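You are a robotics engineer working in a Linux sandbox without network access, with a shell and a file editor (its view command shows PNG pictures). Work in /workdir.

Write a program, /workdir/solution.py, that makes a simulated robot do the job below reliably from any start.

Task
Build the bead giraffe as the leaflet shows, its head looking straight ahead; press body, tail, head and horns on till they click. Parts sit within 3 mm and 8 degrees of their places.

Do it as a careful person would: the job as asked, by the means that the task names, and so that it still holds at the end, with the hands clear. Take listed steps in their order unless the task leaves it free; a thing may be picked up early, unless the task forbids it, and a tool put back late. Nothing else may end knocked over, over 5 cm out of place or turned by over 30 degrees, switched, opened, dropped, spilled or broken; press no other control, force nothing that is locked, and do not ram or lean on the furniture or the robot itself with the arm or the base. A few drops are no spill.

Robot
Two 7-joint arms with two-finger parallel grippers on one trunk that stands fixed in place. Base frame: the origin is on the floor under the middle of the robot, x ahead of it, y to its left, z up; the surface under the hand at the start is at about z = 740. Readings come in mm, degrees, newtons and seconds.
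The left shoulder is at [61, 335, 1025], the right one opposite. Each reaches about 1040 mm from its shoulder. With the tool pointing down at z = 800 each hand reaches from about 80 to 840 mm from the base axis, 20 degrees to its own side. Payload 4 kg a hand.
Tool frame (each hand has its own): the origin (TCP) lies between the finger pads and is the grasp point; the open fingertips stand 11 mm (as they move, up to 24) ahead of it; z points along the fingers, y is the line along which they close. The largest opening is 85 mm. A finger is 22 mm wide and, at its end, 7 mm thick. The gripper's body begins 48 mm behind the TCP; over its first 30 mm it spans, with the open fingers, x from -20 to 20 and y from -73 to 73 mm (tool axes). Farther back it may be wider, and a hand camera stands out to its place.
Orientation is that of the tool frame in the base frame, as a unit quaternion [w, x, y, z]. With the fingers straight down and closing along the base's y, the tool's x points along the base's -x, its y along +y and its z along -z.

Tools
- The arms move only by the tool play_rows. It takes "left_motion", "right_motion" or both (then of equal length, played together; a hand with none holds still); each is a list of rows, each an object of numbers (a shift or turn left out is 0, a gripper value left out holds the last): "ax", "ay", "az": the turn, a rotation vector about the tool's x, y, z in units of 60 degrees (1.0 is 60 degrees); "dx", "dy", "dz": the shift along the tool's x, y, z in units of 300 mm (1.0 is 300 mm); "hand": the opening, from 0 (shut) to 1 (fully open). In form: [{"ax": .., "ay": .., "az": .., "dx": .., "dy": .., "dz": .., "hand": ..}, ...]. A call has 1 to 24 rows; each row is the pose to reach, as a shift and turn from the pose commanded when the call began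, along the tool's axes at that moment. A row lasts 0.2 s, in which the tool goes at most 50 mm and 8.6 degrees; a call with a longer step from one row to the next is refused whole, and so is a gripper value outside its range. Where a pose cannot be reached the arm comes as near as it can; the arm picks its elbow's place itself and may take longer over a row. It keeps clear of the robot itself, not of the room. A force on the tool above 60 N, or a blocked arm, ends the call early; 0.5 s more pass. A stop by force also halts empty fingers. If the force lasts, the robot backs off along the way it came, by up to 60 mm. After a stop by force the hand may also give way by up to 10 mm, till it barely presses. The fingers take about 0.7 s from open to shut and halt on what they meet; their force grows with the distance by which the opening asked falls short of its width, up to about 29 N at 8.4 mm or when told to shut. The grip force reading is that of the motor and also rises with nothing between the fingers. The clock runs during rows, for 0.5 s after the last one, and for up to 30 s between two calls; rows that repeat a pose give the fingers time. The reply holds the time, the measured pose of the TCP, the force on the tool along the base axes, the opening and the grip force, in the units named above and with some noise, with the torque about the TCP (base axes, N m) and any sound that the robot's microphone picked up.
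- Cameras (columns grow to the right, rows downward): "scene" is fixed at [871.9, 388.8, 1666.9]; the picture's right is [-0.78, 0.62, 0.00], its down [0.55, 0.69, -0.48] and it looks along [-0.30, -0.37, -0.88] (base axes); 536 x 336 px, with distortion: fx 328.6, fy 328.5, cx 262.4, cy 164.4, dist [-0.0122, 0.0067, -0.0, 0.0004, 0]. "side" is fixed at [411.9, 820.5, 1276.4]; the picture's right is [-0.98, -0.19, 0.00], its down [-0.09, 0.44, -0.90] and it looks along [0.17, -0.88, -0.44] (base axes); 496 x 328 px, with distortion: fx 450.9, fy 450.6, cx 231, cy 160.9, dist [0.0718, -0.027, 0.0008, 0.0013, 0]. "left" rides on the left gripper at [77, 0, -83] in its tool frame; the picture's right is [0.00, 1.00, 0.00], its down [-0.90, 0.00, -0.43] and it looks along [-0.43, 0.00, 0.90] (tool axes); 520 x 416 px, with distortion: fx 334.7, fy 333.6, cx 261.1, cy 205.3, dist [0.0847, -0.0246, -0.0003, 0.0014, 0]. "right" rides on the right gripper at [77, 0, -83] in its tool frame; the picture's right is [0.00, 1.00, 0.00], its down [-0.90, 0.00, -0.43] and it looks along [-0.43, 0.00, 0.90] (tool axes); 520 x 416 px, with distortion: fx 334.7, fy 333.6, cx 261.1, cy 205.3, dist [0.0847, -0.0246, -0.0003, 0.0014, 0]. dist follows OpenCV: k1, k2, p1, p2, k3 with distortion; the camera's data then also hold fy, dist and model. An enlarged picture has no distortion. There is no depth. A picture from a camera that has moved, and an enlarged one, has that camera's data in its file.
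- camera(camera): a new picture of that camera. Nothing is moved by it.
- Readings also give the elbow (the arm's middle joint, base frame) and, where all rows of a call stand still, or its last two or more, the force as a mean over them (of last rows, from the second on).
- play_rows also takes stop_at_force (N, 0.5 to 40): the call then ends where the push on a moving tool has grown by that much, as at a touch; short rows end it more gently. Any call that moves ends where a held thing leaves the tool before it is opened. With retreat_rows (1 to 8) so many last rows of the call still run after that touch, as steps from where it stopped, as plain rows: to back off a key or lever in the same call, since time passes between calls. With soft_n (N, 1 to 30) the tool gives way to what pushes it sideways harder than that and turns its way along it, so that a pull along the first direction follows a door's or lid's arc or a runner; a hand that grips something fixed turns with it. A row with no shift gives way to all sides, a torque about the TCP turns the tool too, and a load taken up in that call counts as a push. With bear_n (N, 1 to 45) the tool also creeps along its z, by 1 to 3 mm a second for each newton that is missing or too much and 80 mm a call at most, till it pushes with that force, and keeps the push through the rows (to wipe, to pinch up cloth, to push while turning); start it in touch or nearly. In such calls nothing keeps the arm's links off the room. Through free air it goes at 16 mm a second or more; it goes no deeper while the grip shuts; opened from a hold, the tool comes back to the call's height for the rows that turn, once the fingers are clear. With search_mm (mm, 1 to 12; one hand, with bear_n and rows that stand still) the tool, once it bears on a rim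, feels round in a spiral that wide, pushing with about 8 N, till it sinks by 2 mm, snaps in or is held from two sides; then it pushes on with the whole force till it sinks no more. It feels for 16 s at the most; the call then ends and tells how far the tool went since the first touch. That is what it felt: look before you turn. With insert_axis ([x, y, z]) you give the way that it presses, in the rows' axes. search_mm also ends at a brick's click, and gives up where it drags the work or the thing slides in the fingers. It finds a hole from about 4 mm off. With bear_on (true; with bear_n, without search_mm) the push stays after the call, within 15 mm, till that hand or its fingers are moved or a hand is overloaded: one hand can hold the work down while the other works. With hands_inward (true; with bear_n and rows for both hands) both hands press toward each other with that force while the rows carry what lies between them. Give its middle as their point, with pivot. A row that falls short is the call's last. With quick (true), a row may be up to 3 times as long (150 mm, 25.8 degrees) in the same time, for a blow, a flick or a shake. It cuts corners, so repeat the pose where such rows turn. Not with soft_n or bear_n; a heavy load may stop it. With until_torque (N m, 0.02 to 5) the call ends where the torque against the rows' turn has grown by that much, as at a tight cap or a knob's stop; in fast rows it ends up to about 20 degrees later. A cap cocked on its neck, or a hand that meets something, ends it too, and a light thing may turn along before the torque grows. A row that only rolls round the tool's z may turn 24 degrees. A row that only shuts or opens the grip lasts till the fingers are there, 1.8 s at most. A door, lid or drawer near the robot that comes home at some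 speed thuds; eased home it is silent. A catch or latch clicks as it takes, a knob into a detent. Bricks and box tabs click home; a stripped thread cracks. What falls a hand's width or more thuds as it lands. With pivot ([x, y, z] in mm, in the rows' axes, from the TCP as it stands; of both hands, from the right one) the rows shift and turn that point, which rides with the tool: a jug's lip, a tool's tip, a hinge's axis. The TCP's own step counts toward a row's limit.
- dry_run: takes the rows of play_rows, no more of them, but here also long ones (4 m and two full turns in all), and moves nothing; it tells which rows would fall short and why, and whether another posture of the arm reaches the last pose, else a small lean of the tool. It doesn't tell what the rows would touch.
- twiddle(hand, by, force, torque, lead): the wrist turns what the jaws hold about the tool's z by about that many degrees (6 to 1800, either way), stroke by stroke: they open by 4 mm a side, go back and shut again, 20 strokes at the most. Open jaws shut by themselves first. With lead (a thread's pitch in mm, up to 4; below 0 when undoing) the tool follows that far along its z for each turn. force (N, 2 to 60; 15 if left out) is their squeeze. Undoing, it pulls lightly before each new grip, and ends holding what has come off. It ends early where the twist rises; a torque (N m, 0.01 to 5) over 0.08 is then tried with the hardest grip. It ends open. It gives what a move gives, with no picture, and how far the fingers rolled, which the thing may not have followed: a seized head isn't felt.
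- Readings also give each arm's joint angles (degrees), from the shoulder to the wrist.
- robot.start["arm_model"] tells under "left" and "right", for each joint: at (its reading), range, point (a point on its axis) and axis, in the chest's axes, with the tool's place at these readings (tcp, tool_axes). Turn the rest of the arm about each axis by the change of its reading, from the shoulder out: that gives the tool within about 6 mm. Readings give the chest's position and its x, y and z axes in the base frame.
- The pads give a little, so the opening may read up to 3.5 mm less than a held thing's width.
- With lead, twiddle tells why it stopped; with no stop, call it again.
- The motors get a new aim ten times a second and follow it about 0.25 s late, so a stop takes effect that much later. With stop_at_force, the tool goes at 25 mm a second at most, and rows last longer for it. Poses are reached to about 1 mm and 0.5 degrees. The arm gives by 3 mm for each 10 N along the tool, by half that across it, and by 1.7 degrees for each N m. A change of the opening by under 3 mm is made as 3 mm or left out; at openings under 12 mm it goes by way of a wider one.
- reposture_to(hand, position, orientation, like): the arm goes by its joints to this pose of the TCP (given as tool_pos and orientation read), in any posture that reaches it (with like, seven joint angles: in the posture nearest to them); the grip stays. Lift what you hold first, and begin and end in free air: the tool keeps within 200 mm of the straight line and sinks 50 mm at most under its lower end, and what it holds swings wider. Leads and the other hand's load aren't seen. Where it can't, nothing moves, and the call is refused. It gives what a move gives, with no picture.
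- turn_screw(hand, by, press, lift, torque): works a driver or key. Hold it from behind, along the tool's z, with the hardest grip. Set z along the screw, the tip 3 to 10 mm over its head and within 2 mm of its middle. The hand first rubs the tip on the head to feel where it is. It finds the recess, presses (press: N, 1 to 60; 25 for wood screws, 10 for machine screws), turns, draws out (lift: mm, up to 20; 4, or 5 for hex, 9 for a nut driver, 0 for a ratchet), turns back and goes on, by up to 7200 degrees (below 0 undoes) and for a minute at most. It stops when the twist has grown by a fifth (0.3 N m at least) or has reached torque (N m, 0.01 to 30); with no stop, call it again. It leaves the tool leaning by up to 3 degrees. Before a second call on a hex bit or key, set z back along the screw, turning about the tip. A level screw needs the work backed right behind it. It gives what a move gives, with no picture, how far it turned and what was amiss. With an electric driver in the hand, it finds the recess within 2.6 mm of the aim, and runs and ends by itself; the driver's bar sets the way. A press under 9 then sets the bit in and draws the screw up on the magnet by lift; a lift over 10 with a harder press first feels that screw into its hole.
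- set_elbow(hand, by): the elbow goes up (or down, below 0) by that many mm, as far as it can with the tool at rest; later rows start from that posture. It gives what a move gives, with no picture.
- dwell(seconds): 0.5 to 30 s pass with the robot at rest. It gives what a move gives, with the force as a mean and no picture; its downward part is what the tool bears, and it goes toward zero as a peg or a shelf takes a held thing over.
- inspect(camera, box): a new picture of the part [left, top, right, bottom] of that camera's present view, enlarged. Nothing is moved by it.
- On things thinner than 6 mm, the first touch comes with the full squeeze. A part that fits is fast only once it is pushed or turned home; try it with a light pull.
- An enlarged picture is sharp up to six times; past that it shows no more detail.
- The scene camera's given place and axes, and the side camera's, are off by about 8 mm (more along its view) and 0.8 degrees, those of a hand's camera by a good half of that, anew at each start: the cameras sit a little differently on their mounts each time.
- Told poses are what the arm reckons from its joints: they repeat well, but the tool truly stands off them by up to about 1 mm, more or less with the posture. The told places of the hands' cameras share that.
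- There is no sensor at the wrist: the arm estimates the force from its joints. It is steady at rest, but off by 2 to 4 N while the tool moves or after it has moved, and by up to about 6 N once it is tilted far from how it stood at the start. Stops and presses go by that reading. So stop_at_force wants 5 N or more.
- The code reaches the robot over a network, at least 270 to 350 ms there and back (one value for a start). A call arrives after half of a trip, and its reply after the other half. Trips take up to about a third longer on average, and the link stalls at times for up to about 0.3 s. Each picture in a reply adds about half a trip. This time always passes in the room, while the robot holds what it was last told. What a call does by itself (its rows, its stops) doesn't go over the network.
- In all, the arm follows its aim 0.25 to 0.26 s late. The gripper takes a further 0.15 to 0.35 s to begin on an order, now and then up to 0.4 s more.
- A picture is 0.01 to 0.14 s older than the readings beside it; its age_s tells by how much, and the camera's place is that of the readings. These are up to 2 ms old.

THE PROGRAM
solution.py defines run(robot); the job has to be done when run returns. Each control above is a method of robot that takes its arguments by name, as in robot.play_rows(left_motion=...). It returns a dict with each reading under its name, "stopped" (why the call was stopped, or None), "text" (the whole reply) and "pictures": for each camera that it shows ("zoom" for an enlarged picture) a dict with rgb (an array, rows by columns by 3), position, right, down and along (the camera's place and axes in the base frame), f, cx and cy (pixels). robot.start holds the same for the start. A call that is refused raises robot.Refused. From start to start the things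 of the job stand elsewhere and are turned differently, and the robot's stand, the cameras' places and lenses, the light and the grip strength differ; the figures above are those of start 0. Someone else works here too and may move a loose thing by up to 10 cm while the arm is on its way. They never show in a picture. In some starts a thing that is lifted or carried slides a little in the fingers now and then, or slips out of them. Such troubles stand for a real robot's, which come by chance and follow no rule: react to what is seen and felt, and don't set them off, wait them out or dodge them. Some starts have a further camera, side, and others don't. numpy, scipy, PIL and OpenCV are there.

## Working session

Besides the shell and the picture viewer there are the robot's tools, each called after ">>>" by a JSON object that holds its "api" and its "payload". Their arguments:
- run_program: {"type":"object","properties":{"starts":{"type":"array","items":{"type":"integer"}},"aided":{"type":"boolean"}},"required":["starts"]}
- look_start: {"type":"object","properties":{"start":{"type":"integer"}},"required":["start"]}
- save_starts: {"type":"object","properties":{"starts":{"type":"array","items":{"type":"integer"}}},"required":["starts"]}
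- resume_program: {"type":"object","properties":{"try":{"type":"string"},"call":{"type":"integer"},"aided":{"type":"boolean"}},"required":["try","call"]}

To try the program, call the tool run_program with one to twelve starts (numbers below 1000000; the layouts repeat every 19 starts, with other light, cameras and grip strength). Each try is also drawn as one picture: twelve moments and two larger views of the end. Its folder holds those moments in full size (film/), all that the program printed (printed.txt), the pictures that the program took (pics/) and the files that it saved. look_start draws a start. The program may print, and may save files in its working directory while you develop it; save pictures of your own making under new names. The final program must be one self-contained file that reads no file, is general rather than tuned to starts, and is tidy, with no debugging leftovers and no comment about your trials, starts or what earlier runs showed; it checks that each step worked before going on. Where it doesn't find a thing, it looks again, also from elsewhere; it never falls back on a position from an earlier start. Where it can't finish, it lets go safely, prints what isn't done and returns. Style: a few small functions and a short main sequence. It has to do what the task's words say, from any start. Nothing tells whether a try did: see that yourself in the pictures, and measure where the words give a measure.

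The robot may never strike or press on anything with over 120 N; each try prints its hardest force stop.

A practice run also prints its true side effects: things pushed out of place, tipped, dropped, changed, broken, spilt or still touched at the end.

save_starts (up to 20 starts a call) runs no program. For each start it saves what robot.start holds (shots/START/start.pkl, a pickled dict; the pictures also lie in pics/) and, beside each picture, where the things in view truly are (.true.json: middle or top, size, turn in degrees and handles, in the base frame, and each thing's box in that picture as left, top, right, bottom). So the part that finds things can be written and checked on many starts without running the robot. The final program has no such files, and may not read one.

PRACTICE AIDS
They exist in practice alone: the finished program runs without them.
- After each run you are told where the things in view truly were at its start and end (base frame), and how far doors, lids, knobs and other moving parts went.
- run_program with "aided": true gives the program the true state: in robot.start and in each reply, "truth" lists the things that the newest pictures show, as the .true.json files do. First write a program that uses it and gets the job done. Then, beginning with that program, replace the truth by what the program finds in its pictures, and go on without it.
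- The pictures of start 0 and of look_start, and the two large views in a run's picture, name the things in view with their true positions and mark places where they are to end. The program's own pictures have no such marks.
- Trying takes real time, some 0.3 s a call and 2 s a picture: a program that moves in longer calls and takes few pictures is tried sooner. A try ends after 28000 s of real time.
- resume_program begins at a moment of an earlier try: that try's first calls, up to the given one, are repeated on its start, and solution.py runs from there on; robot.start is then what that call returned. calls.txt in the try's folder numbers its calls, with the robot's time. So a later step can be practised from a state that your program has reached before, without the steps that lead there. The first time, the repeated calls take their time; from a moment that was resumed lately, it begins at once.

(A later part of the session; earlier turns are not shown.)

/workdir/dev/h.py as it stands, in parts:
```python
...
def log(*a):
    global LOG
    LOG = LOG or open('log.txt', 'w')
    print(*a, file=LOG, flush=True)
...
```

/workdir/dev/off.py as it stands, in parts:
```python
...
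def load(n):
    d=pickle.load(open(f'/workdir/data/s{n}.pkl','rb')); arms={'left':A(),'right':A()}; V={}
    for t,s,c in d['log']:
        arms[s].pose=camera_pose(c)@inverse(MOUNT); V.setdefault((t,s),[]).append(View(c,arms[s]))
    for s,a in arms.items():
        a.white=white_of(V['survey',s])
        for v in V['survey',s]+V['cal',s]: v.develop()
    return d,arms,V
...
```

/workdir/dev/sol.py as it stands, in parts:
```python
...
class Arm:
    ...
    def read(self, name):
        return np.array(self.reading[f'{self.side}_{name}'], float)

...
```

```bash
cd /workdir; cat > dev/inhand.py <<'E'
import sys,glob,re
import numpy as np
rows=[]
for f in sorted(glob.glob(f'/workdir/runs/{sys.argv[1]}_*/log.txt')):
    L=open(f).read().split('\n'); st=None; name=f.split('/')[-2][4:]
    for i,l in enumerate(L):
        if 'plan_mount' in l: plan=re.search(r'lean\S+ b\d+',l); plan=plan and plan.group(0)
        if 'mount>pick>grip' in l: o0=float(re.search(r' o ([\d.]+)',l).group(1)); st=0; os_=[]
        m=re.search(r' o ([\d.]+)',l)
        if m and st==0: os_.append(float(m.group(1)))
        if 'fit sight_load' in l and st==0:
            st=1; kind=re.search(r'load (\w+)',l).group(1); v=[float(x) for x in re.findall(r'-?\d+\.\d*',l.split('moved')[1])]
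            ms=float(L[i+1].split()[-1]) if 'sight_load' in L[i+1] else -1
        if st==1 and (l.startswith('depth') or 'TROUBLE' in l):
            st=2; d=l.split()[-1]
            odd=abs(v[2])>1.3 or np.linalg.norm(v[3:6])>2.5 or abs(os_[-1]-o0)>.4 or ms<.5 or not l.startswith('depth') or (float(d)<6 and kind not in('horn',))
            rows.append(odd)
            if odd: print(name,kind,plan,'o',o0,os_[-1],'xy%.1f z%.1f tilt%.1f'%(np.hypot(*v[:2]),v[2],np.linalg.norm(v[3:6])),'m',v[6],ms,'->',d)
print(len(rows),sum(rows))
E
python3 dev/inhand.py 025; grep -h -B6 "slipped" runs/025_start2[23]/log.txt runs/025_start30/log.txt | grep -E "plan_|^[0-9]+ t|TROU" | cut -c1-165 | sed 's/the commanded.*//' 
```

```text
start20 leg lean0/0 b31 o 17.5 17.5 xy0.1 z-1.9 tilt0.5 m 0.79 0.79 -> 8.3
start20 orange lean0/0 b35 o 22.0 22.0 xy0.1 z-2.0 tilt1.1 m 0.87 0.81 -> 7.7
start20 yellow lean0/0 b35 o 22.5 22.5 xy0.5 z-1.7 tilt0.7 m 0.81 0.72 -> 7.6
start20 orange lean10/10 b44 o 24.0 24.0 xy0.5 z-1.1 tilt2.9 m 0.65 0.59 -> 8.0
start20 yellow lean0/0 b35 o 22.5 22.5 xy0.7 z-1.9 tilt1.0 m 0.81 0.71 -> 8.8
start20 head lean20/20 b51 o 36.0 36.0 xy0.4 z-0.1 tilt2.9 m 0.78 0.78 -> 10.8
start20 horn lean0/90 b121 o 12.8 12.8 xy0.1 z-1.2 tilt4.3 m 0.63 0.59 -> -4.0
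start22 leg lean10/10 b39 o 16.7 16.7 xy0.4 z1.7 tilt1.3 m 0.78 0.83 -> 8.0
start22 tail lean0/80 b36 o 20.5 20.5 xy0.1 z-1.7 tilt0.1 m 0.51 0.47 -> -0.5
start22 orange lean0/0 b35 o 22.0 22.0 xy0.2 z3.0 tilt2.1 m 0.69 0.71 -> 8.0
start22 yellow lean10/10 b44 o 23.2 23.2 xy0.6 z-0.9 tilt2.6 m 0.76 0.7 -> 8.4
start22 head lean10/10 b45 o 36.0 36.0 xy0.4 z5.4 tilt16.2 m 0.42 0.45 -> -4.7
start23 hoof lean0/0 b35 o 19.5 19.5 xy0.0 z-1.3 tilt0.4 m 0.59 0.57 -> 1.5
start23 body lean20/20 b55 o 54.1 54.1 xy0.9 z-1.4 tilt4.2 m 0.78 0.58 -> -2.0
start23 head lean10/10 b42 o 35.8 35.8 xy0.6 z1.0 tilt3.1 m 0.57 0.54 -> 12.1
start23 horn lean1/90 b46 o 12.8 12.8 xy0.1 z1.1 tilt1.2 m 0.43 0.42 -> -0.5
start25 hoof lean10/10 b44 o 19.6 19.6 xy0.4 z1.7 tilt2.8 m 0.64 0.73 -> 8.2
start25 leg lean20/20 b48 o 18.1 16.6 xy0.2 z0.1 tilt1.9 m 0.69 0.72 -> 7.8
start25 leg lean10/10 b39 o 16.6 16.6 xy0.6 z3.8 tilt3.1 m 0.66 0.67 -> 8.2
start25 leg lean30/30 b58 o 16.6 16.6 xy0.4 z0.3 tilt4.4 m 0.8 0.84 -> 8.0
start25 leg lean30/30 b57 o 18.1 18.1 xy0.3 z-0.2 tilt9.5 m 0.39 0.39 -> -0.2
start25 leg lean30/30 b57 o 16.3 16.3 xy0.3 z-0.4 tilt3.5 m 0.87 0.95 -> 0.7
start25 tail lean0/80 b38 o 20.4 20.4 xy0.1 z-0.5 tilt0.5 m 0.61 0.61 -> -0.9
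start25 orange lean20/20 b52 o 24.1 24.1 xy0.5 z-0.9 tilt3.4 m 0.81 0.78 -> 8.3
start26 hoof lean0/0 b35 o 20.9 20.9 xy0.6 z-0.2 tilt1.5 m 0.76 0.73 -> was
start26 leg lean0/0 b31 o 16.8 16.5 xy0.4 z-3.1 tilt2.1 m 0.71 0.7 -> 8.0
start26 tail lean1/80 b38 o 20.3 20.3 xy0.3 z-0.4 tilt0.4 m 0.54 0.52 -> 1.0
start26 tail lean7/90 b47 o 20.3 20.3 xy0.2 z-0.2 tilt4.1 m 0.7 0.71 -> 7.8
start26 orange lean20/20 b52 o 22.0 22.0 xy0.5 z1.1 tilt3.5 m 0.77 0.76 -> 8.0
start26 orange lean0/0 b35 o 24.1 24.1 xy0.1 z-2.0 tilt0.6 m 0.75 0.68 -> 7.5
start26 yellow lean0/0 b35 o 22.3 22.0 xy0.2 z2.1 tilt0.6 m 0.75 0.65 -> 4.4
start26 yellow lean20/20 b52 o 23.5 22.3 xy0.6 z-0.6 tilt5.0 m 0.78 0.75 -> -1.4
start26 yellow lean20/20 b52 o 22.0 22.0 xy0.5 z0.6 tilt6.8 m 0.77 0.81 -> 7.7
start26 head lean20/20 b52 o 36.0 36.0 xy0.3 z0.2 tilt2.7 m 0.71 0.76 -> 11.4
start30 body lean20/20 b55 o 54.0 54.0 xy0.4 z-1.5 tilt0.2 m 0.75 0.65 -> 0.5
start30 orange lean0/0 b35 o 23.1 23.1 xy0.6 z-1.6 tilt0.5 m 0.82 0.72 -> 7.8
start30 yellow lean10/10 b44 o 23.1 23.1 xy0.6 z0.5 tilt3.6 m 0.79 0.82 -> 8.1
start30 head lean20/20 b52 o 36.0 36.0 xy0.5 z1.3 tilt3.3 m 0.63 0.65 -> 11.3
start30 horn lean0/90 b46 o 12.7 12.7 xy0.2 z-5.0 tilt0.5 m 0.25 0.27 -> fingers
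start30 horn lean1/90 b46 o 12.7 12.7 xy0.3 z-5.5 tilt0.5 m 0.36 0.4 -> 3.3
start30 horn lean0/90 b120 o 12.7 12.7 xy0.2 z1.0 tilt0.1 m 0.21 0.13 -> fingers
120 41
402 t807 mount>pick>glide r 6 [587.7 -85.8 799.3] F [-0.9 -2.   1. ] o 70.7 
403 t810 mount>pick>feel r 9 [585.5 -77.7 776.4] F [-0.6 -3.2 -1. ] o 70.7 
404 t812 mount>pick>grip r 3 [585.5 -77.8 776.9] F [ 0.1 -3.  -0.8] o 53.9 
405 t814 mount>pick>glide r 7 [586.3 -78.3 802.6] F [-0.3 -0.7 -3.7] o 53.9 
407 t817 mount>engage>travel r 20 [586.  -77.5 887. ] F [-0.6 -1.6  0.3] o 43.7 stopped in row 7 (right hand): the held thing left the tool; 
TROUBLE the body slipped
691 t1390 mount>pick>glide r 6 [ 583.1 -392.1  792.7] F [-1.5 -0.4  1.1] o 29.4 
692 t1392 mount>pick>feel r 10 [ 583.5 -393.4  768.5] F [-1.7 -1.5  0.1] o 29.1 
693 t1394 mount>pick>grip r 3 [ 583.5 -393.4  768.5] F [-1.9 -1.4  0. ] o 12.7 
694 t1397 mount>pick>glide r 7 [ 584.2 -393.   793.1] F [-0.9 -2.1 -2. ] o 12.7 
696 t1402 mount>engage>travel r 20 [ 543.3 -311.1 1038.2] F [-0.8 -0.2  0.3] o 12.7 
697 t1406 mount>engage>travel r 20 [ 459.5 -140.9 1038.4] F [ 0.  -2.4  0.4] o 0.0 heard: thud|stopped in row 17 (right hand): the held thing left the tool; the comm
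TROUBLE the horn slipped
246 t430 mount>pick>glide l 6 [597.8 340.1 798. ] F [-0.8  0.3  0. ] o 38.4 
247 t433 mount>pick>feel l 10 [598.5 340.9 774.1] F [-1.3  0.5  0.3] o 38.4 
248 t435 mount>pick>grip l 3 [598.  340.5 774.1] F [0.  0.  0.2] o 20.5 
249 t437 mount>pick>glide l 7 [597.5 340.1 798.8] F [ 0.9  1.1 -0.4] o 20.5 
251 t440 mount>engage>travel l 20 [543.1 266.2 894.4] F [-0.3  0.7 -0.4] o 0.0 heard: thud|stopped in row 12 (left hand): the held thing left the tool; 
TROUBLE the hoof slipped
188 t350 mount>pick>glide r 6 [616.8 -59.2 797.1] F [-0.2  1.3  0.5] o 37.6 
189 t353 mount>pick>feel r 9 [616.9 -59.6 773.7] F [-1.4  0.6  1.3] o 37.6 
190 t355 mount>pick>grip r 3 [616.9 -59.6 774.1] F [-0.9  0.5  1.5] o 20.8 
191 t357 mount>pick>glide r 7 [617.4 -59.6 798.5] F [0.2 0.2 1.5] o 20.8 
193 t362 mount>engage>travel r 20 [506.9 -12.6 861.4] F [-0.5  1.   0.1] o 20.8 
194 t366 mount>engage>travel r 12 [448.7  12.7 893.7] F [-0.1  0.8  1.3] o 0.0 stopped in row 12 (right hand): the held thing left the tool; 
TROUBLE the hoof slipped
```

```bash
cd /workdir; L=runs/025_start26/log.txt; grep -B6 "fell short" $L | cut -c1-260; python3 - <<'E'
import pickle,glob,re
import numpy as np
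np.set_printoptions(precision=0,suppress=True,linewidth=200)
for s in (26,):
  fs=sorted(glob.glob(f'runs/025_start{s}/cp*.pkl'),key=lambda f:int(re.findall(r'cp(\d+)',f)[0]))
  for f in fs[3:16]:
    d=pickle.load(open(f,'rb'))
    print(s,d['n'],d['tag'].ljust(10),*[f"{np.array(a['reading'][k+'_tool_pos'])} {np.array(a['reading'][k+'_joint angles'])}" for a,k in zip(d['arms'],('left','right'))])
E
grep -c "reposture_to" runs/025_*/log.txt; grep -h -B7 "fingers met" runs/025_start25/log.txt runs/025_start30/log.txt | cut -c1-200
```

```text
402 t719 shift>set_down>travel l 1 [546.9 -68.3 832.6] F [-0.4 -2.3  0.4] o 6.1 
403 t721 shift>set_down>glide l 6 [546.7 -67.6 821.1] F [-0.6 -2.1  0.5] o 6.1 
404 t725 shift>set_down>feel l 14 [546.4 -67.4 805.5] F [-1.9 -2.   1.8] o 6.1 
405 t726 shift>set_down>glide l 2 [546.3 -67.8 805.4] F [-1.5 -1.9  2.6] o 6.1 
406 t728 set_down>let_go>grip l 3 [546.3 -67.8 805.5] F [-2.  -2.2  2.8] o 15.9 
407 t730 shift>set_down>glide l 8 [523.4 -67.1 817.9] F [-0.7 -1.4  0.5] o 15.9 left hand out of reach, approached as far as the arm can: row 4 (row 4: the arm would meet the robot's body; short by 7.0 mm and 0.0 degrees)
TROUBLE the left arm fell short
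26 274 2 hoof     [567.  30. 893.] [  4.  63. -70.  66.  57.  85. 101.] [ 330. -469. 1060.] [ -99.   26. -100.  103.   26.   83.   95.]
26 297 3 hoof     [600.  95. 893.] [ -3.  64. -73.  66.  59.  87. 123.] [ 330. -469. 1060.] [ -99.   26. -100.  103.   26.   83.   95.]
26 320 4 hoof     [572.  95. 892.] [ -5.  63. -75.  72.  59.  86. 118.] [ 330. -469. 1060.] [ -99.   26. -100.  103.   26.   83.   95.]
26 343 5 leg      [606.  29. 915.] [  8.  65. -69.  50.  56.  93. 112.] [ 330. -469. 1060.] [ -99.   26. -100.  103.   26.   83.   95.]
26 366 6 leg      [569.  31. 910.] [  11.   45.  -30.   71.   15.   64. -129.] [ 330. -469. 1060.] [ -99.   26. -100.  103.   26.   83.   95.]
26 390 7 leg      [603.  98. 911.] [  2.  52. -39.  62.  21.  76. -94.] [ 330. -469. 1060.] [ -99.   26. -100.  103.   26.   83.   95.]
26 488 looked     [ 330.  469. 1060.] [ 55.  22. 110. 106. 160. -82. -22.] [ 720. -199. 1000.] [ -4.  44. -34.  59.  27.  66. -36.]
26 539 8 leg      [573.  95. 911.] [ 54.  56.  69.  72. 130. -86.  -7.] [ 330. -469. 1060.] [-101.   21.  -96.  103.   21.   81.  101.]
26 582 9 body     [588.  68. 917.] [ 56.  62.  79.  67. 120. -92. -36.] [ 330. -469. 1060.] [-101.   21.  -96.  103.   21.   81.  101.]
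26 721 10 tail    [ 330.  469. 1060.] [ 49.  30. 113. 106. 153. -87. -12.] [584. 100. 945.] [ 26.  56. -41.  46.  35.  79. -10.]
26 755 11 orange  [ 587.   28. 1026.] [ 69.  57.  83.  57. 140. -89. -54.] [ 330. -470. 1061.] [-103.   18.  -94.  103.   18.   79.  105.]
26 779 12 yellow  [ 589.   28. 1025.] [  48.   51.   58.   45.  138. -100.  -11.] [ 330. -470. 1061.] [-103.   18.  -94.  103.   18.   79.  105.]
26 805 13 orange  [ 588.   28. 1024.] [  52.   57.   79.   45.  121. -107. -154.] [ 330. -470. 1061.] [-103.   18.  -94.  103.   18.   79.  105.]
runs/025_start20/log.txt:5
runs/025_start22/log.txt:4
runs/025_start23/log.txt:9
runs/025_start25/log.txt:4
runs/025_start26/log.txt:14
runs/025_start30/log.txt:10
237 t414 mount>pick>travel r 20 [ 556.6 -140.2  834.1] F [0.1 1.3 0.8] o 38.5 
238 t416 mount>pick>travel r 6 [ 543.4 -153.9  820.8] F [-0.9  2.1  0.6] o 38.5 
239 inspect mount>pick>zoom 
  fit pick hoof[ 534.3 -144.6  748. ] y132.9 t0.0 s0.75 moved [-0.4 -0.1 -0. ] [0.  0.  0.1] match 0.74
240 t419 mount>pick>glide r 6 [ 539.7 -149.7  790.2] F [-2.   1.3 -0.1] o 38.5 
241 t422 mount>pick>feel r 9 [ 537.9 -146.5  769.6] F [-2.9  3.3  3.7] o 38.9 
242 t424 mount>pick>glide r 6 [ 543.2 -153.1  819.2] F [-1.1  3.1 -1.1] o 38.5 
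TROUBLE the fingers met something near the hoof
--
234 t448 shift>pick>travel l 20 [506.3 147.9 837.1] F [ 1.2 -2.7  0.4] o 38.0 
235 t451 shift>pick>travel l 10 [532.3 204.9 816. ] F [ 0.1 -1.2  0. ] o 38.0 
236 inspect shift>pick>zoom 
  fit pick hoof[493.7 197.8 750.3] y-172.5 t90.0 s0.64 moved [ 1.7 -0.2 -0. ] [ 0.  -0.   0.5] match 0.75
237 t454 shift>pick>glide l 6 [518.  202.3 789.2] F [ 0.9 -2.  -1.1] o 38.0 
238 t457 shift>pick>feel l 9 [507.9 200.6 770.8] F [ 3.1 -0.6  3.7] o 38.0 
239 t459 shift>pick>glide l 6 [532.5 204.2 813.4] F [ 1.2 -2.5 -0.6] o 38.0 
TROUBLE the fingers met something near the hoof
```

```bash
cd /workdir && wc -l src/* && cat src/10_geometry* src/20_shapes* src/30_arm*
```

```text
   85 src/10_geometry.py
  193 src/20_shapes.py
  266 src/30_arm.py
  233 src/40_vision.py
  154 src/50_search.py
  170 src/60_world.py
  199 src/70_plan.py
  222 src/80_skills.py
  147 src/90_main.py
 1669 total
"""Builds the bead giraffe.

Every part is a few convex solids. The hand cameras are calibrated on the giraffe's base, the
parts are found by fitting their outlines to pictures from several sides, and grasps, regrasps
and routes are picked by checking a model of the hand against these solids. Units are mm and
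degrees; a pose is a 4 x 4 matrix in the base frame.
"""
import copy
import itertools
import re
from collections import Counter, namedtuple

import cv2
import numpy as np
from scipy import ndimage
from scipy.optimize import least_squares
from scipy.spatial.transform import Rotation

X, Y, Z = np.eye(3)
DOWN = np.diag([-1.0, 1.0, -1.0])


class Trouble(Exception):
    """Something did not work out. As a rule the table has to be looked at again, first at the given place."""

    def __init__(self, message, place=None, look=True):
        super().__init__(message)
        self.place, self.look = place, look


# ---------------------------------------------------------------- poses

def turn(vector):
    return cv2.Rodrigues(np.radians(np.asarray(vector, float)))[0]


def turn_of(R):
    return Rotation.from_matrix(R).as_rotvec(degrees=True)


def pose(p=(0, 0, 0), R=np.eye(3)):
    T = np.eye(4)
    T[:3, :3], T[:3, 3] = R, p
    return T


def inverse(T):
    return pose(-T[:3, :3].T @ T[:3, 3], T[:3, :3].T)


def apply(T, points):
    return np.asarray(points) @ np.swapaxes(T[..., :3, :3], -1, -2) + (T[:, None, :3, 3] if T.ndim > 2 else T[:3, 3])


def point(T, p):
    return T[:3, :3] @ p + T[:3, 3]


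def shifted(T, offset):
    return pose(T[:3, 3] + offset, T[:3, :3])


def unit(v):
    return v / (np.linalg.norm(v, axis=-1, keepdims=True) + 1e-12)


def angle(a, b):
    return np.degrees(np.arccos(np.clip((unit(a) * unit(b)).sum(-1), -1, 1)))


def swing(a, b):
    """The rotation vector that takes direction a to direction b the shortest way."""
    return unit(np.cross(a, b) + 1e-9 * np.cross(a, [0.3, 0.9, 0.1])) * angle(a, b)


def hand_frame(spin, lean=(0, 0, 0)):
    return turn(lean) @ turn(spin * Z) @ DOWN


def lean_and_spin(R):
    lean = swing(-Z, R[:, 2])
    x = turn(-lean) @ R[:, 0]
    return lean, np.degrees(np.arctan2(-x[1], -x[0]))


# ---------------------------------------------------------------- shapes

WARM, YELLOW, RED, WOOD, GREEN, GREY, PALE, DARK = range(8)


class Solid:
    """A convex solid, or with a normal a flat mark on a face; colour names the channel that shows it."""

    def __init__(self, points, colour, lathed=False, normal=None, weight=1.0, fur=0.0):
        self.points, self.colour, self.lathed, self.normal = points, colour, lathed, normal
        self.weight, self.fur = weight, fur
        self.middle, self.half = (points.max(0) + points.min(0)) / 2, np.ptp(points, axis=0) / 2

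    def shifted(self, offset):
        return Solid(self.points + offset, self.colour, self.lathed, self.normal, self.weight, self.fur)

    def distance(self, points):
        """Signed distance of points to the box or cylinder around the solid."""
        q = np.abs(points - self.middle)
        if self.lathed:
            q = np.stack([np.hypot(q[..., 0], q[..., 1]), q[..., 2]], -1)
        q = q - self.half[-q.shape[-1]:]
        return np.linalg.norm(np.maximum(q, 0), axis=-1) + np.minimum(q.max(-1), 0)

    def entry(self, origin, rays):
        """How far rays from an origin run before they enter that box or cylinder; infinite if they miss it."""
        start = origin - self.middle
        with np.errstate(all='ignore'):
            middle, half = -start / rays, self.half / np.abs(rays)
            if self.lathed:
                slope = (rays[:, :2] ** 2).sum(1, keepdims=True)
                middle[:, :2] = -rays[:, :2] @ start[:2, None] / slope
                half[:, :2] = np.sqrt(middle[:, :2] ** 2 - (start[:2] @ start[:2] - self.half[0] ** 2) / slope)
            near, far = (middle - half).max(1), (middle + half).min(1)
            return np.where((near < far) & (far > 0), near, np.inf)

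    def skin(self, spacing, pad=0.0):
        """Points on the surface, as rows of x, y, z and a safety pad."""
        axes = [np.linspace(-1, 1, int(2 * h / spacing) + 2) for h in self.half]
        grid = np.stack(np.meshgrid(*axes), -1).reshape(-1, 3)
        grid = grid[np.abs(grid).max(1) > 0.999]
        if self.lathed:
            grid[:, :2] = unit(grid[:, :2]) * np.abs(grid[:, :2]).max(1, keepdims=True)
        return np.c_[self.middle + grid * self.half, np.full(len(grid), pad)]


def lathe(profile, colour, x=0, y=0, **more):
    a = np.radians(np.arange(0, 360, 12))
    rings = [np.c_[x + r * np.cos(a), y + r * np.sin(a), np.full(len(a), z)] for r, z in profile]
    return Solid(np.concatenate(rings), colour, True, **more)


def box(low, high, colour=DARK, chamfer=0, **more):
    low, high = np.array(low, float), np.array(high, float)
    signs = np.array(list(itertools.product((-1, 1), repeat=3)))
    corners = [(low + high) / 2 + signs * ((high - low) / 2 - chamfer * (1 - e)) for e in np.eye(3)]
    return Solid(np.concatenate(corners), colour, **more)


def hole(r, x, y, z, facing=1):
    return lathe([(r, z)], DARK, x, y, normal=facing * Z)


def rod(x, y, foot, top):
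    return lathe([(3, foot), (3, top - 1), (2, top)], WOOD, x, y)


def pin():
    return lathe([(1.9, -PIN), (2.5, 0.6 - PIN), (2.5, 0)], WOOD)


def bead(r, height, colour):
    barrel = [(r - 0.9, 0), (r - 0.15, 3), (r - 0.15, height - 3), (r - 0.9, height)]
    return [lathe(barrel, colour), hole(3.35, 0, 0, height - 0.8), hole(3.35, 0, 0, 0.8, -1)]


def ear(side):
    outline = [(-28, 10, 18), (-28, 10, 24), (-34, 13.5, 16), (-34, 13.5, 26), (-44, 19, 22)]
    return Solid(np.array([(x, side * (y + t), z) for x, y, z in outline for t in (-1, 1)], float), RED, weight=0.0)


PIN = 9.3
LEG_RODS = [(33, 19), (33, -19), (-33, 14), (-33, -14)]
NECK_ROD, TAIL_HOLE, HORN_HOLES, NECK_SOCKET = (33, 0), (-39, 0), [(-13, 10), (-13, -10)], (-13, 0)
BALL = [(9 * np.cos(a), 19.7 + 9 * np.sin(a)) for a in np.linspace(-1.5, 1.5, 13)]
SHAPES = {
    'base': [box((-69.7, -49.6, 0), (69.7, 49.6, 20), GREEN, 2, weight=0.3)]
            + [rod(x, y, 20, 94) for x, y in LEG_RODS]
            + [lathe([(2.4, 20)], YELLOW, 56.1, y, normal=Z) for y in (-25, 25)],
    'hoof': bead(10.5, 16, RED),
    'leg': bead(9, 45, YELLOW),
    'orange': bead(12, 16, RED),
    'yellow': bead(12, 16, YELLOW),
    'body': [box((-50.9, -27, 0), (50.9, 27, 36), WARM, 2.7), rod(*NECK_ROD, 36, 145), hole(2.7, *TAIL_HOLE, 36)]
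            + [hole(3.3, x, y, 0, -1) for x, y in LEG_RODS],
    'head': [box((-28.8, -17.7, 0), (28.8, 17.7, 28), WARM, 2.4), box((11.7, -17.7, 0), (28.8, 17.7, 28), RED, 2.4),
             ear(1), ear(-1), hole(3.2, *NECK_SOCKET, 0, -1)] + [hole(2.7, x, y, 28) for x, y in HORN_HOLES],
    'horn': [lathe([(4.5, 9.5), (6.1, 12.4), (6.1, 19), (4.2, 21.6), (0.5, 22.8)], RED),
             lathe([(4, 0), (4, 9.5)], RED), pin()],
    'tail': [lathe(BALL, RED, weight=0.5, fur=2.3), lathe([(4.5, 0), (4.5, 10)], YELLOW), pin()],
    'block': [box((-65, -20, 0), (65, 20, 16), WARM, 1, weight=0.3)] + [hole(2.9, x, 0, 16) for x in (-45, 0, 45)],
}
BEADS, PEGS = ('hoof', 'leg', 'orange', 'yellow'), ('horn', 'tail')
SMALL = BEADS + PEGS


class Thing:
    """Solids at a pose; the first of them is its bulk. The score tells how well pictures confirmed it."""

    def __init__(self, kind, T, shape=None):
        self.kind, self.pose, self.shape, self.score = kind, T, shape or SHAPES[kind], 0.0
        self.solids = [s for s in self.shape if s.normal is None]
        self.bulk = self.solids[0]

    @property
    def centre(self):
        return point(self.pose, self.bulk.middle)

    def at(self, T):
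        thing = copy.copy(self)
        thing.pose = T
        return thing

    def corners(self):
        return apply(self.pose, np.concatenate([s.points for s in self.solids]))

    def skin(self, spacing=7):
        points = np.concatenate([s.skin(spacing) for s in self.solids])
        return np.c_[apply(self.pose, points[:, :3]), points[:, 3]]

    def distance(self, points):
        local = apply(inverse(self.pose), points)
        return np.min([s.distance(local) for s in self.solids], axis=0)


def entries(things, origin, rays):
    """For each solid of the things, the solid and where rays from an origin enter it."""
    for thing in things:
        start, local = point(inverse(thing.pose), origin), rays @ thing.pose[:3, :3]
        for solid in thing.solids:
            yield solid, solid.entry(start, local)


def in_sight(points, eye, things):
    depths = np.linalg.norm(points - eye, axis=1)
    return np.all([entry > depths - 2.5 for _, entry in entries(things, eye, unit(points - eye))], axis=0)


def fingertip(opening):
    """How far the fingertips stand ahead of the TCP."""
    return np.sqrt(57.15 ** 2 - (opening / 2 - 5.7) ** 2) - 33.0


def finger_solids(opening):
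    """Pad, fingertip, link and knuckle of one finger, then of the other, in the tool frame."""
    y, tip = opening / 2, fingertip(opening)
    finger = [box((-11, y, tip - 37.5), (11, y + 7.5, tip)),
              box((-7, y + 7, tip - 42), (7, y + 13, tip - 6)),
              box((-14, y + 3, tip - 58), (14, y + 31, tip - 40)),
              box((-19, y * 0.6 + 4, -98), (19, 64 + y / 5, tip - 58))]
    return finger + [Solid(solid.points * [1, -1, 1], DARK) for solid in finger]


def hand_skin(opening, pads=True, cache={}):
    """Points on the hand and wrist in the tool frame."""
    key = round(opening), pads
    if key not in cache:
        fingers = zip(finger_solids(key[0]), (5, 7, 10, 16) * 2, (0, 1, 2, 4) * 2)
        cache[key] = np.concatenate([solid.skin(spacing, pad) for solid, spacing, pad in fingers if pads or pad] + [
            box((-15, -25, -98), (15, 25, -48)).skin(10, 2),
            lathe([(39, -145), (39, -96)], DARK).skin(18, 6),
            box((-58, -20, -120), (-36, 20, -78)).skin(16, 6),
            box((36, -15, -122), (102, 15, -74)).skin(16, 8),
            box((40, -48, -178), (92, 48, -148)).skin(24, 12),
            lathe([(48, -355), (48, -145)], DARK).skin(32, 18)])
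    return cache[key]


def clearance(poses, points, things, most=30.0):
    """For each pose, the least gap between the padded points and the things."""
    where = apply(np.reshape(poses, (-1, 4, 4)), points[:, :3])
    flat, pads = where.reshape(-1, 3), np.tile(points[:, 3], len(where))
    gaps = np.full(len(flat), most)
    for thing in things:
        corners = thing.corners()
        low, high = corners.min(0) - most, corners.max(0) + most
        near = np.flatnonzero(flat[:, 2] < high[2])
        near = near[((flat[near] > low) & (flat[near] < high)).all(1)]
        if len(near):
            gaps[near] = np.minimum(gaps[near], thing.distance(flat[near]) - pads[near])
    return gaps.reshape(len(where), -1).min(1)


# ---------------------------------------------------------------- arms

UPPER_ARM, FOREARM, WRIST = 421.0, 314.5, 309.5
AT_EASE = [-85, 35, -105, 103, 35, 90, 85]  # joint angles of a parked arm


def rows_from(start, poses, opening=None):
    rows, turned = [], np.zeros(3)
    for T in poses:
        step = inverse(start) @ T
        short = turn_of(step[:3, :3])
        turned = min(short, short - 360 * unit(short), key=lambda v: np.linalg.norm(v - turned))
        values = [*(step[:3, 3] / 300), *(turned / 60)]
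        rows.append(dict(zip(('dx', 'dy', 'dz', 'ax', 'ay', 'az'), map(float, values))))
        if opening is not None:
            rows[-1]['hand'] = float(np.clip(opening / 85, 0, 1))
    return rows


def between(a, b, millimetres, degrees, ease=False):
    """Poses from a to b, which are given as position, lean and spin."""
    span = b - a
    n = max(np.linalg.norm(span[:3]) / millimetres, (np.linalg.norm(span[3:6]) + abs(span[6])) / degrees)
    steps = np.ones(int(n) + 1)
    if ease and n > 1:
        steps = np.r_[0.35, 0.7, steps[1:], 0.7, 0.35]
    states = a + np.outer(np.cumsum(steps) / steps.sum(), span)
    return [pose(s[:3], hand_frame(s[6], s[3:6])) for s in states]


class Arm:
    def __init__(self, robot, world, side):
        self.robot, self.world, self.side = robot, world, side
        self.outward = Y if side == 'left' else -Y
        self.reading, self.offset = robot.start, np.zeros(3)
        self.shoulder = np.add(robot.start['chest position'], robot.start['arm_model'][side]['point'][1])
        self.aim, self.readings = self.pose, 1  # the commanded pose, and how many readings vouch for it
        picture = robot.start['pictures'][side]
        self.mount = inverse(self.pose) @ camera_pose(picture)
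        self.lens = picture['f'], np.array([picture['cx'], picture['cy']]), np.array(picture['rgb'].shape[1::-1])
        self.correction = np.eye(4)
        self.white = np.ones(3)
        self.load = None  # the held thing, posed in the tool frame
        self.source, self.width = None, 0  # the hand's pose and opening when it took that thing
        self.tried = []  # poses that were tried for the present step

    def read(self, name):
        return np.array(self.reading[f'{self.side}_{name}'], float)

    @property
    def pose(self):
        R = Rotation.from_quat(np.roll(self.read('orientation'), -1)).as_matrix()
        return pose(self.read('tool_pos') + self.offset, R)

    @property
    def opening(self):
        return float(self.read('opening'))

    def fingers(self, T):
        return Thing('fingers', T, finger_solids(self.opening))

    def held(self, T):
        """The held thing as it lies in the room when the hand is at a pose."""
        return self.load.at(T @ self.load.pose)

    # -- reach

    def elbow(self, T):
        """Where the elbow will be about, and the distance from shoulder to wrist."""
        line = T[..., :3, 3] - WRIST * T[..., :3, 2] - self.shoulder
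        span = np.linalg.norm(line, axis=-1, keepdims=True)
        along = (UPPER_ARM ** 2 - FOREARM ** 2 + span ** 2) / (2 * span)
        across = unit(np.cross(Z, line)) * self.outward[1]
        up = unit(Z - unit(line) * unit(line)[..., 2:])
        height = np.sqrt(np.maximum(UPPER_ARM ** 2 - along ** 2, 0))
        return self.shoulder + unit(line) * along + height * (0.9 * up + 0.436 * across), span[..., 0]

    def strain(self, T):
        """0 where the arm is at ease, rising toward its limits, and infinite beyond them."""
        elbow, span = self.elbow(T)
        wrist = T[..., :3, 3] - WRIST * T[..., :3, 2]
        bend = angle(wrist - elbow, T[..., :3, 2])
        local = np.einsum('...i,...ij->...j', wrist - elbow, T[..., :3, :3])
        roll = np.abs(np.degrees(np.arctan2(local[..., 1], local[..., 0])))
        slack = np.stack([(726 - span) / 35, (span - 290) / 60, (114 - bend) / 12, (bend - 12) / 20, (172 - roll) / 20,
                          (wrist[..., 0] - 100) / 90])
        return np.where(slack.min(0) > 0, (np.maximum(1 - slack, 0) ** 2).sum(0), np.inf)

    def state(self, T, elbow=None):
        """Position, lean and spin of a pose, the spin counted the way the last joint allows."""
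        lean, spin = lean_and_spin(T[:3, :3])
        elbow = self.elbow(T)[0] if elbow is None else elbow
        forearm = turn(-lean) @ (T[:3, 3] - WRIST * T[:3, 2] - elbow)
        stop = np.degrees(np.arctan2(forearm[1], forearm[0]))
        return np.r_[T[:3, 3], lean, stop + (spin - stop) % 360]

    def leaning(self, spin, lean, place):
        """The hand's frame with its wrist leaning toward the shoulder, as seen from a place."""
        return hand_frame(spin, unit(np.cross(Z, self.shoulder - place)) * lean)

    # -- moving

    def call(self, poses, opening=None, **options):
        """Plays poses as rows and keeps track of the commanded pose; returns why it was stopped, if it was."""
        try:
            self.reading = self.robot.play_rows(**{self.side + '_motion': rows_from(self.aim, poses, opening)}, **options)
        except self.robot.Refused as refusal:
            raise Trouble(f'a move was refused: {refusal}')
        self.world.clicked |= bool(re.search('heard:.*(snap|click)', self.reading['text']))
        miss = inverse(poses[-1]) @ self.pose
        if self.reading['stopped'] or np.linalg.norm(miss[:3, 3]) > 2.5:
            self.aim, self.readings = self.pose, 0
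        else:
            self.readings = min(self.readings + 1, 6)
            self.aim = poses[-1] @ pose(miss[:3, 3] / self.readings, turn(turn_of(miss[:3, :3]) / self.readings))
        if self.load and self.opening < self.width - 3.5:
            raise Trouble(f'the {self.load.kind} slipped', self.pose[:3, 3])
        return self.reading['stopped']

    def follow(self, poses):
        poses = poses + poses[-1:]
        for i in range(0, len(poses), 20):
            if self.call(poses[i:i + 20]):
                raise Trouble(f"the {self.side} arm was stopped: {self.reading['stopped']}", self.pose[:3, 3])
        if np.linalg.norm(self.pose[:3, 3] - poses[-1][:3, 3]) > 20:
            raise Trouble(f'the {self.side} arm fell short')

    def line(self, goal, millimetres=30, degrees=6, start=None):
        """Poses on the short straight way to a goal."""
        a, b = self.state(self.aim if start is None else start), self.state(goal)
        b[6] = a[6] + (b[6] - a[6] + 180) % 360 - 180
        return between(a, b, millimetres, degrees, ease=True)

    def glide(self, goal, millimetres=30):
        self.follow(self.line(goal, millimetres))

    def feel(self, goal, force, millimetres):
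        """Moves straight to a goal unless the tool meets something; returns the distance that is left."""
        poses, way = self.line(goal, millimetres), unit(goal[:3, 3] - self.aim[:3, 3])
        for i in range(0, len(poses), 24):
            if self.call(poses[i:i + 24], stop_at_force=force):
                break
        return (goal[:3, 3] - self.pose[:3, 3]) @ way

    def push(self, most, lowest):
        """From a touch, presses straight down, harder and harder, until something clicks or a force or height is reached."""
        idle, start, goal = self.read('contact_force'), self.pose, self.aim
        for _ in range(16):
            force, drift = self.read('contact_force') - idle, self.pose[:3, 3] - start[:3, 3]
            if self.world.clicked or force[2] > most or self.pose[2, 3] < lowest:
                break
            goal = shifted(goal, (0.15 * force - 0.8 * drift) * (1, 1, 0) - 3.2 * Z)
            if self.call([goal] * 3):
                break
            self.aim = goal

    def grip(self, opening):
        self.call([self.aim] * 3, opening)

    def in_reach(self, poses):
        if len(poses) > 24:
            poses = [poses[i] for i in np.linspace(0, len(poses) - 1, 24).round().astype(int)]
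        try:
            reply = self.robot.dry_run(**{self.side + '_motion': rows_from(self.aim, poses)})
        except self.robot.Refused:
            return False
        return 'fall short' not in reply['text']

    def skin(self):
        hand = hand_skin(self.opening)
        return hand if self.load is None else np.concatenate([hand, self.load.skin()])

    def routes(self, goal):
        """Ways to a goal that keep clear of everything, the lowest first."""
        a, b = self.state(self.aim, self.read('elbow')), self.state(goal)
        points, things = self.skin(), self.world.obstacles()
        margin = min(12, clearance([self.aim, goal], points, things).min() - 1)
        low = max(a[2], b[2])
        for extra, height in itertools.product((0, 360, -360), (None, *np.arange(low, 1200, 40))):
            end = b + np.eye(7)[6] * extra
            if abs(end[6] - a[6]) > 350:
                continue
            stops = [a, end]
            if height is not None:
                stops[1:1] = [self.drawn_in(np.r_[s[:2], height, s[3:]]) for s in stops]
            legs = [(p, q) for p, q in zip(stops, stops[1:]) if np.abs(p - q).max() > 0.01] or [(a, end)]
            if all(clearance(between(p, q, 15, 8), points, things, 15).min() >= margin for p, q in legs):
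                yield legs

    def drawn_in(self, state):
        """The state, moved toward the shoulder if it lies beyond the arm's length."""
        while self.elbow(pose(state[:3], hand_frame(state[6], state[3:6])))[1] > 726 and state[0] > 300:
            state[:2] += 8 * unit(self.shoulder - state[:3])[:2]
        return state

    def spread(self, opening):
        """Sets the empty fingers, after rising as far as they need to move freely."""
        points = np.concatenate([hand_skin(width) for width in np.linspace(self.opening, opening, 8)])
        poses = [shifted(self.aim, height * Z) for height in range(0, 200, 20)]
        free = np.argmax(np.minimum(clearance(poses, points, self.world.obstacles()), 6))
        if free and not self.travel(poses[free]):
            raise Trouble(f'the {self.side} hand found no room for its fingers')
        self.grip(opening)

    def travel(self, goal, beyond=()):
        """Goes to a goal if there is a way, and the poses beyond it can be reached from there."""
        for legs in itertools.islice(self.routes(goal), 0, 12, 2):
            if self.in_reach([T for p, q in legs for T in between(p, q, 150, 40)] + list(beyond)):
                speed = (47, 8) if self.load is None else (36, 7)
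                path = []
                for p, q in legs:
                    path += path[-1:] + between(p, q, *speed, ease=True)
                self.follow(path)
                return True
        return False

    def wound(self):
        """Whether the shoulder joints have drifted toward their ends."""
        yaw, pitch, roll = self.read('joint angles')[:3]
        return pitch < 3 or not -120 < yaw < 80 or not -145 < roll < 70

    def park(self):
        """Takes the hand out to the side, and unwinds the arm there if need be."""
        goal = pose(self.outward * 470 + (330, 0, 1060), hand_frame(self.outward[1] * 80))
        there = np.linalg.norm(self.pose[:3, 3] - goal[:3, 3]) < 10 or self.travel(goal)
        if not there and not self.travel(shifted(self.aim, max(1120 - self.aim[2, 3], 0) * Z)):
            raise Trouble(f'the {self.side} arm found no way back')
        if not there or self.wound():
            try:
                self.reading = self.robot.reposture_to(
                    hand=self.side, position=goal[:3, 3].tolist(), like=AT_EASE,
                    orientation=np.roll(Rotation.from_matrix(goal[:3, :3]).as_quat(), 1).tolist())
            except self.robot.Refused as refusal:
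                if not there:
                    raise Trouble(f'the {self.side} arm found no way back: {refusal}')
            self.aim, self.readings = self.pose, 1

    # -- looking

    def picture(self, box):
        reply = self.robot.inspect(camera=self.side, box=[float(b) for b in box])
        return View(reply['pictures']['zoom'], self)

    def zoom(self, target, size):
        """An enlarged picture that takes in a ball of the given size about a place."""
        f, centre, extent = self.lens
        q = point(inverse(self.pose @ self.mount @ self.correction), target)
        middle = centre + f * q[:2] / q[2]
        half = np.minimum(f * size / 2 * np.linalg.norm(q) / q[2] ** 2 * np.array([1.25, 1]), extent / 2)
        middle = np.clip(middle, half, extent - half)
        return self.picture([*(middle - half), *(middle + half)])

    def viewpoint(self, R, target, reach, ahead=18, aside=0):
        """The pose that shows a place at these angles from the fingers' direction."""
        ray = unit(np.array([-np.tan(np.radians(ahead)), np.tan(np.radians(aside)), 1]))
        return pose(target - R @ (self.mount[:3, 3] + reach * ray), R)

    def visit(self, goals):
        """Goes to the first of the goals that is free and can be reached."""
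        for goal in goals:
            free = np.isfinite(self.strain(goal)) and clearance(goal, self.skin(), self.world.obstacles())[0] > 12
            if free and self.travel(goal):
                return True
        return False
```

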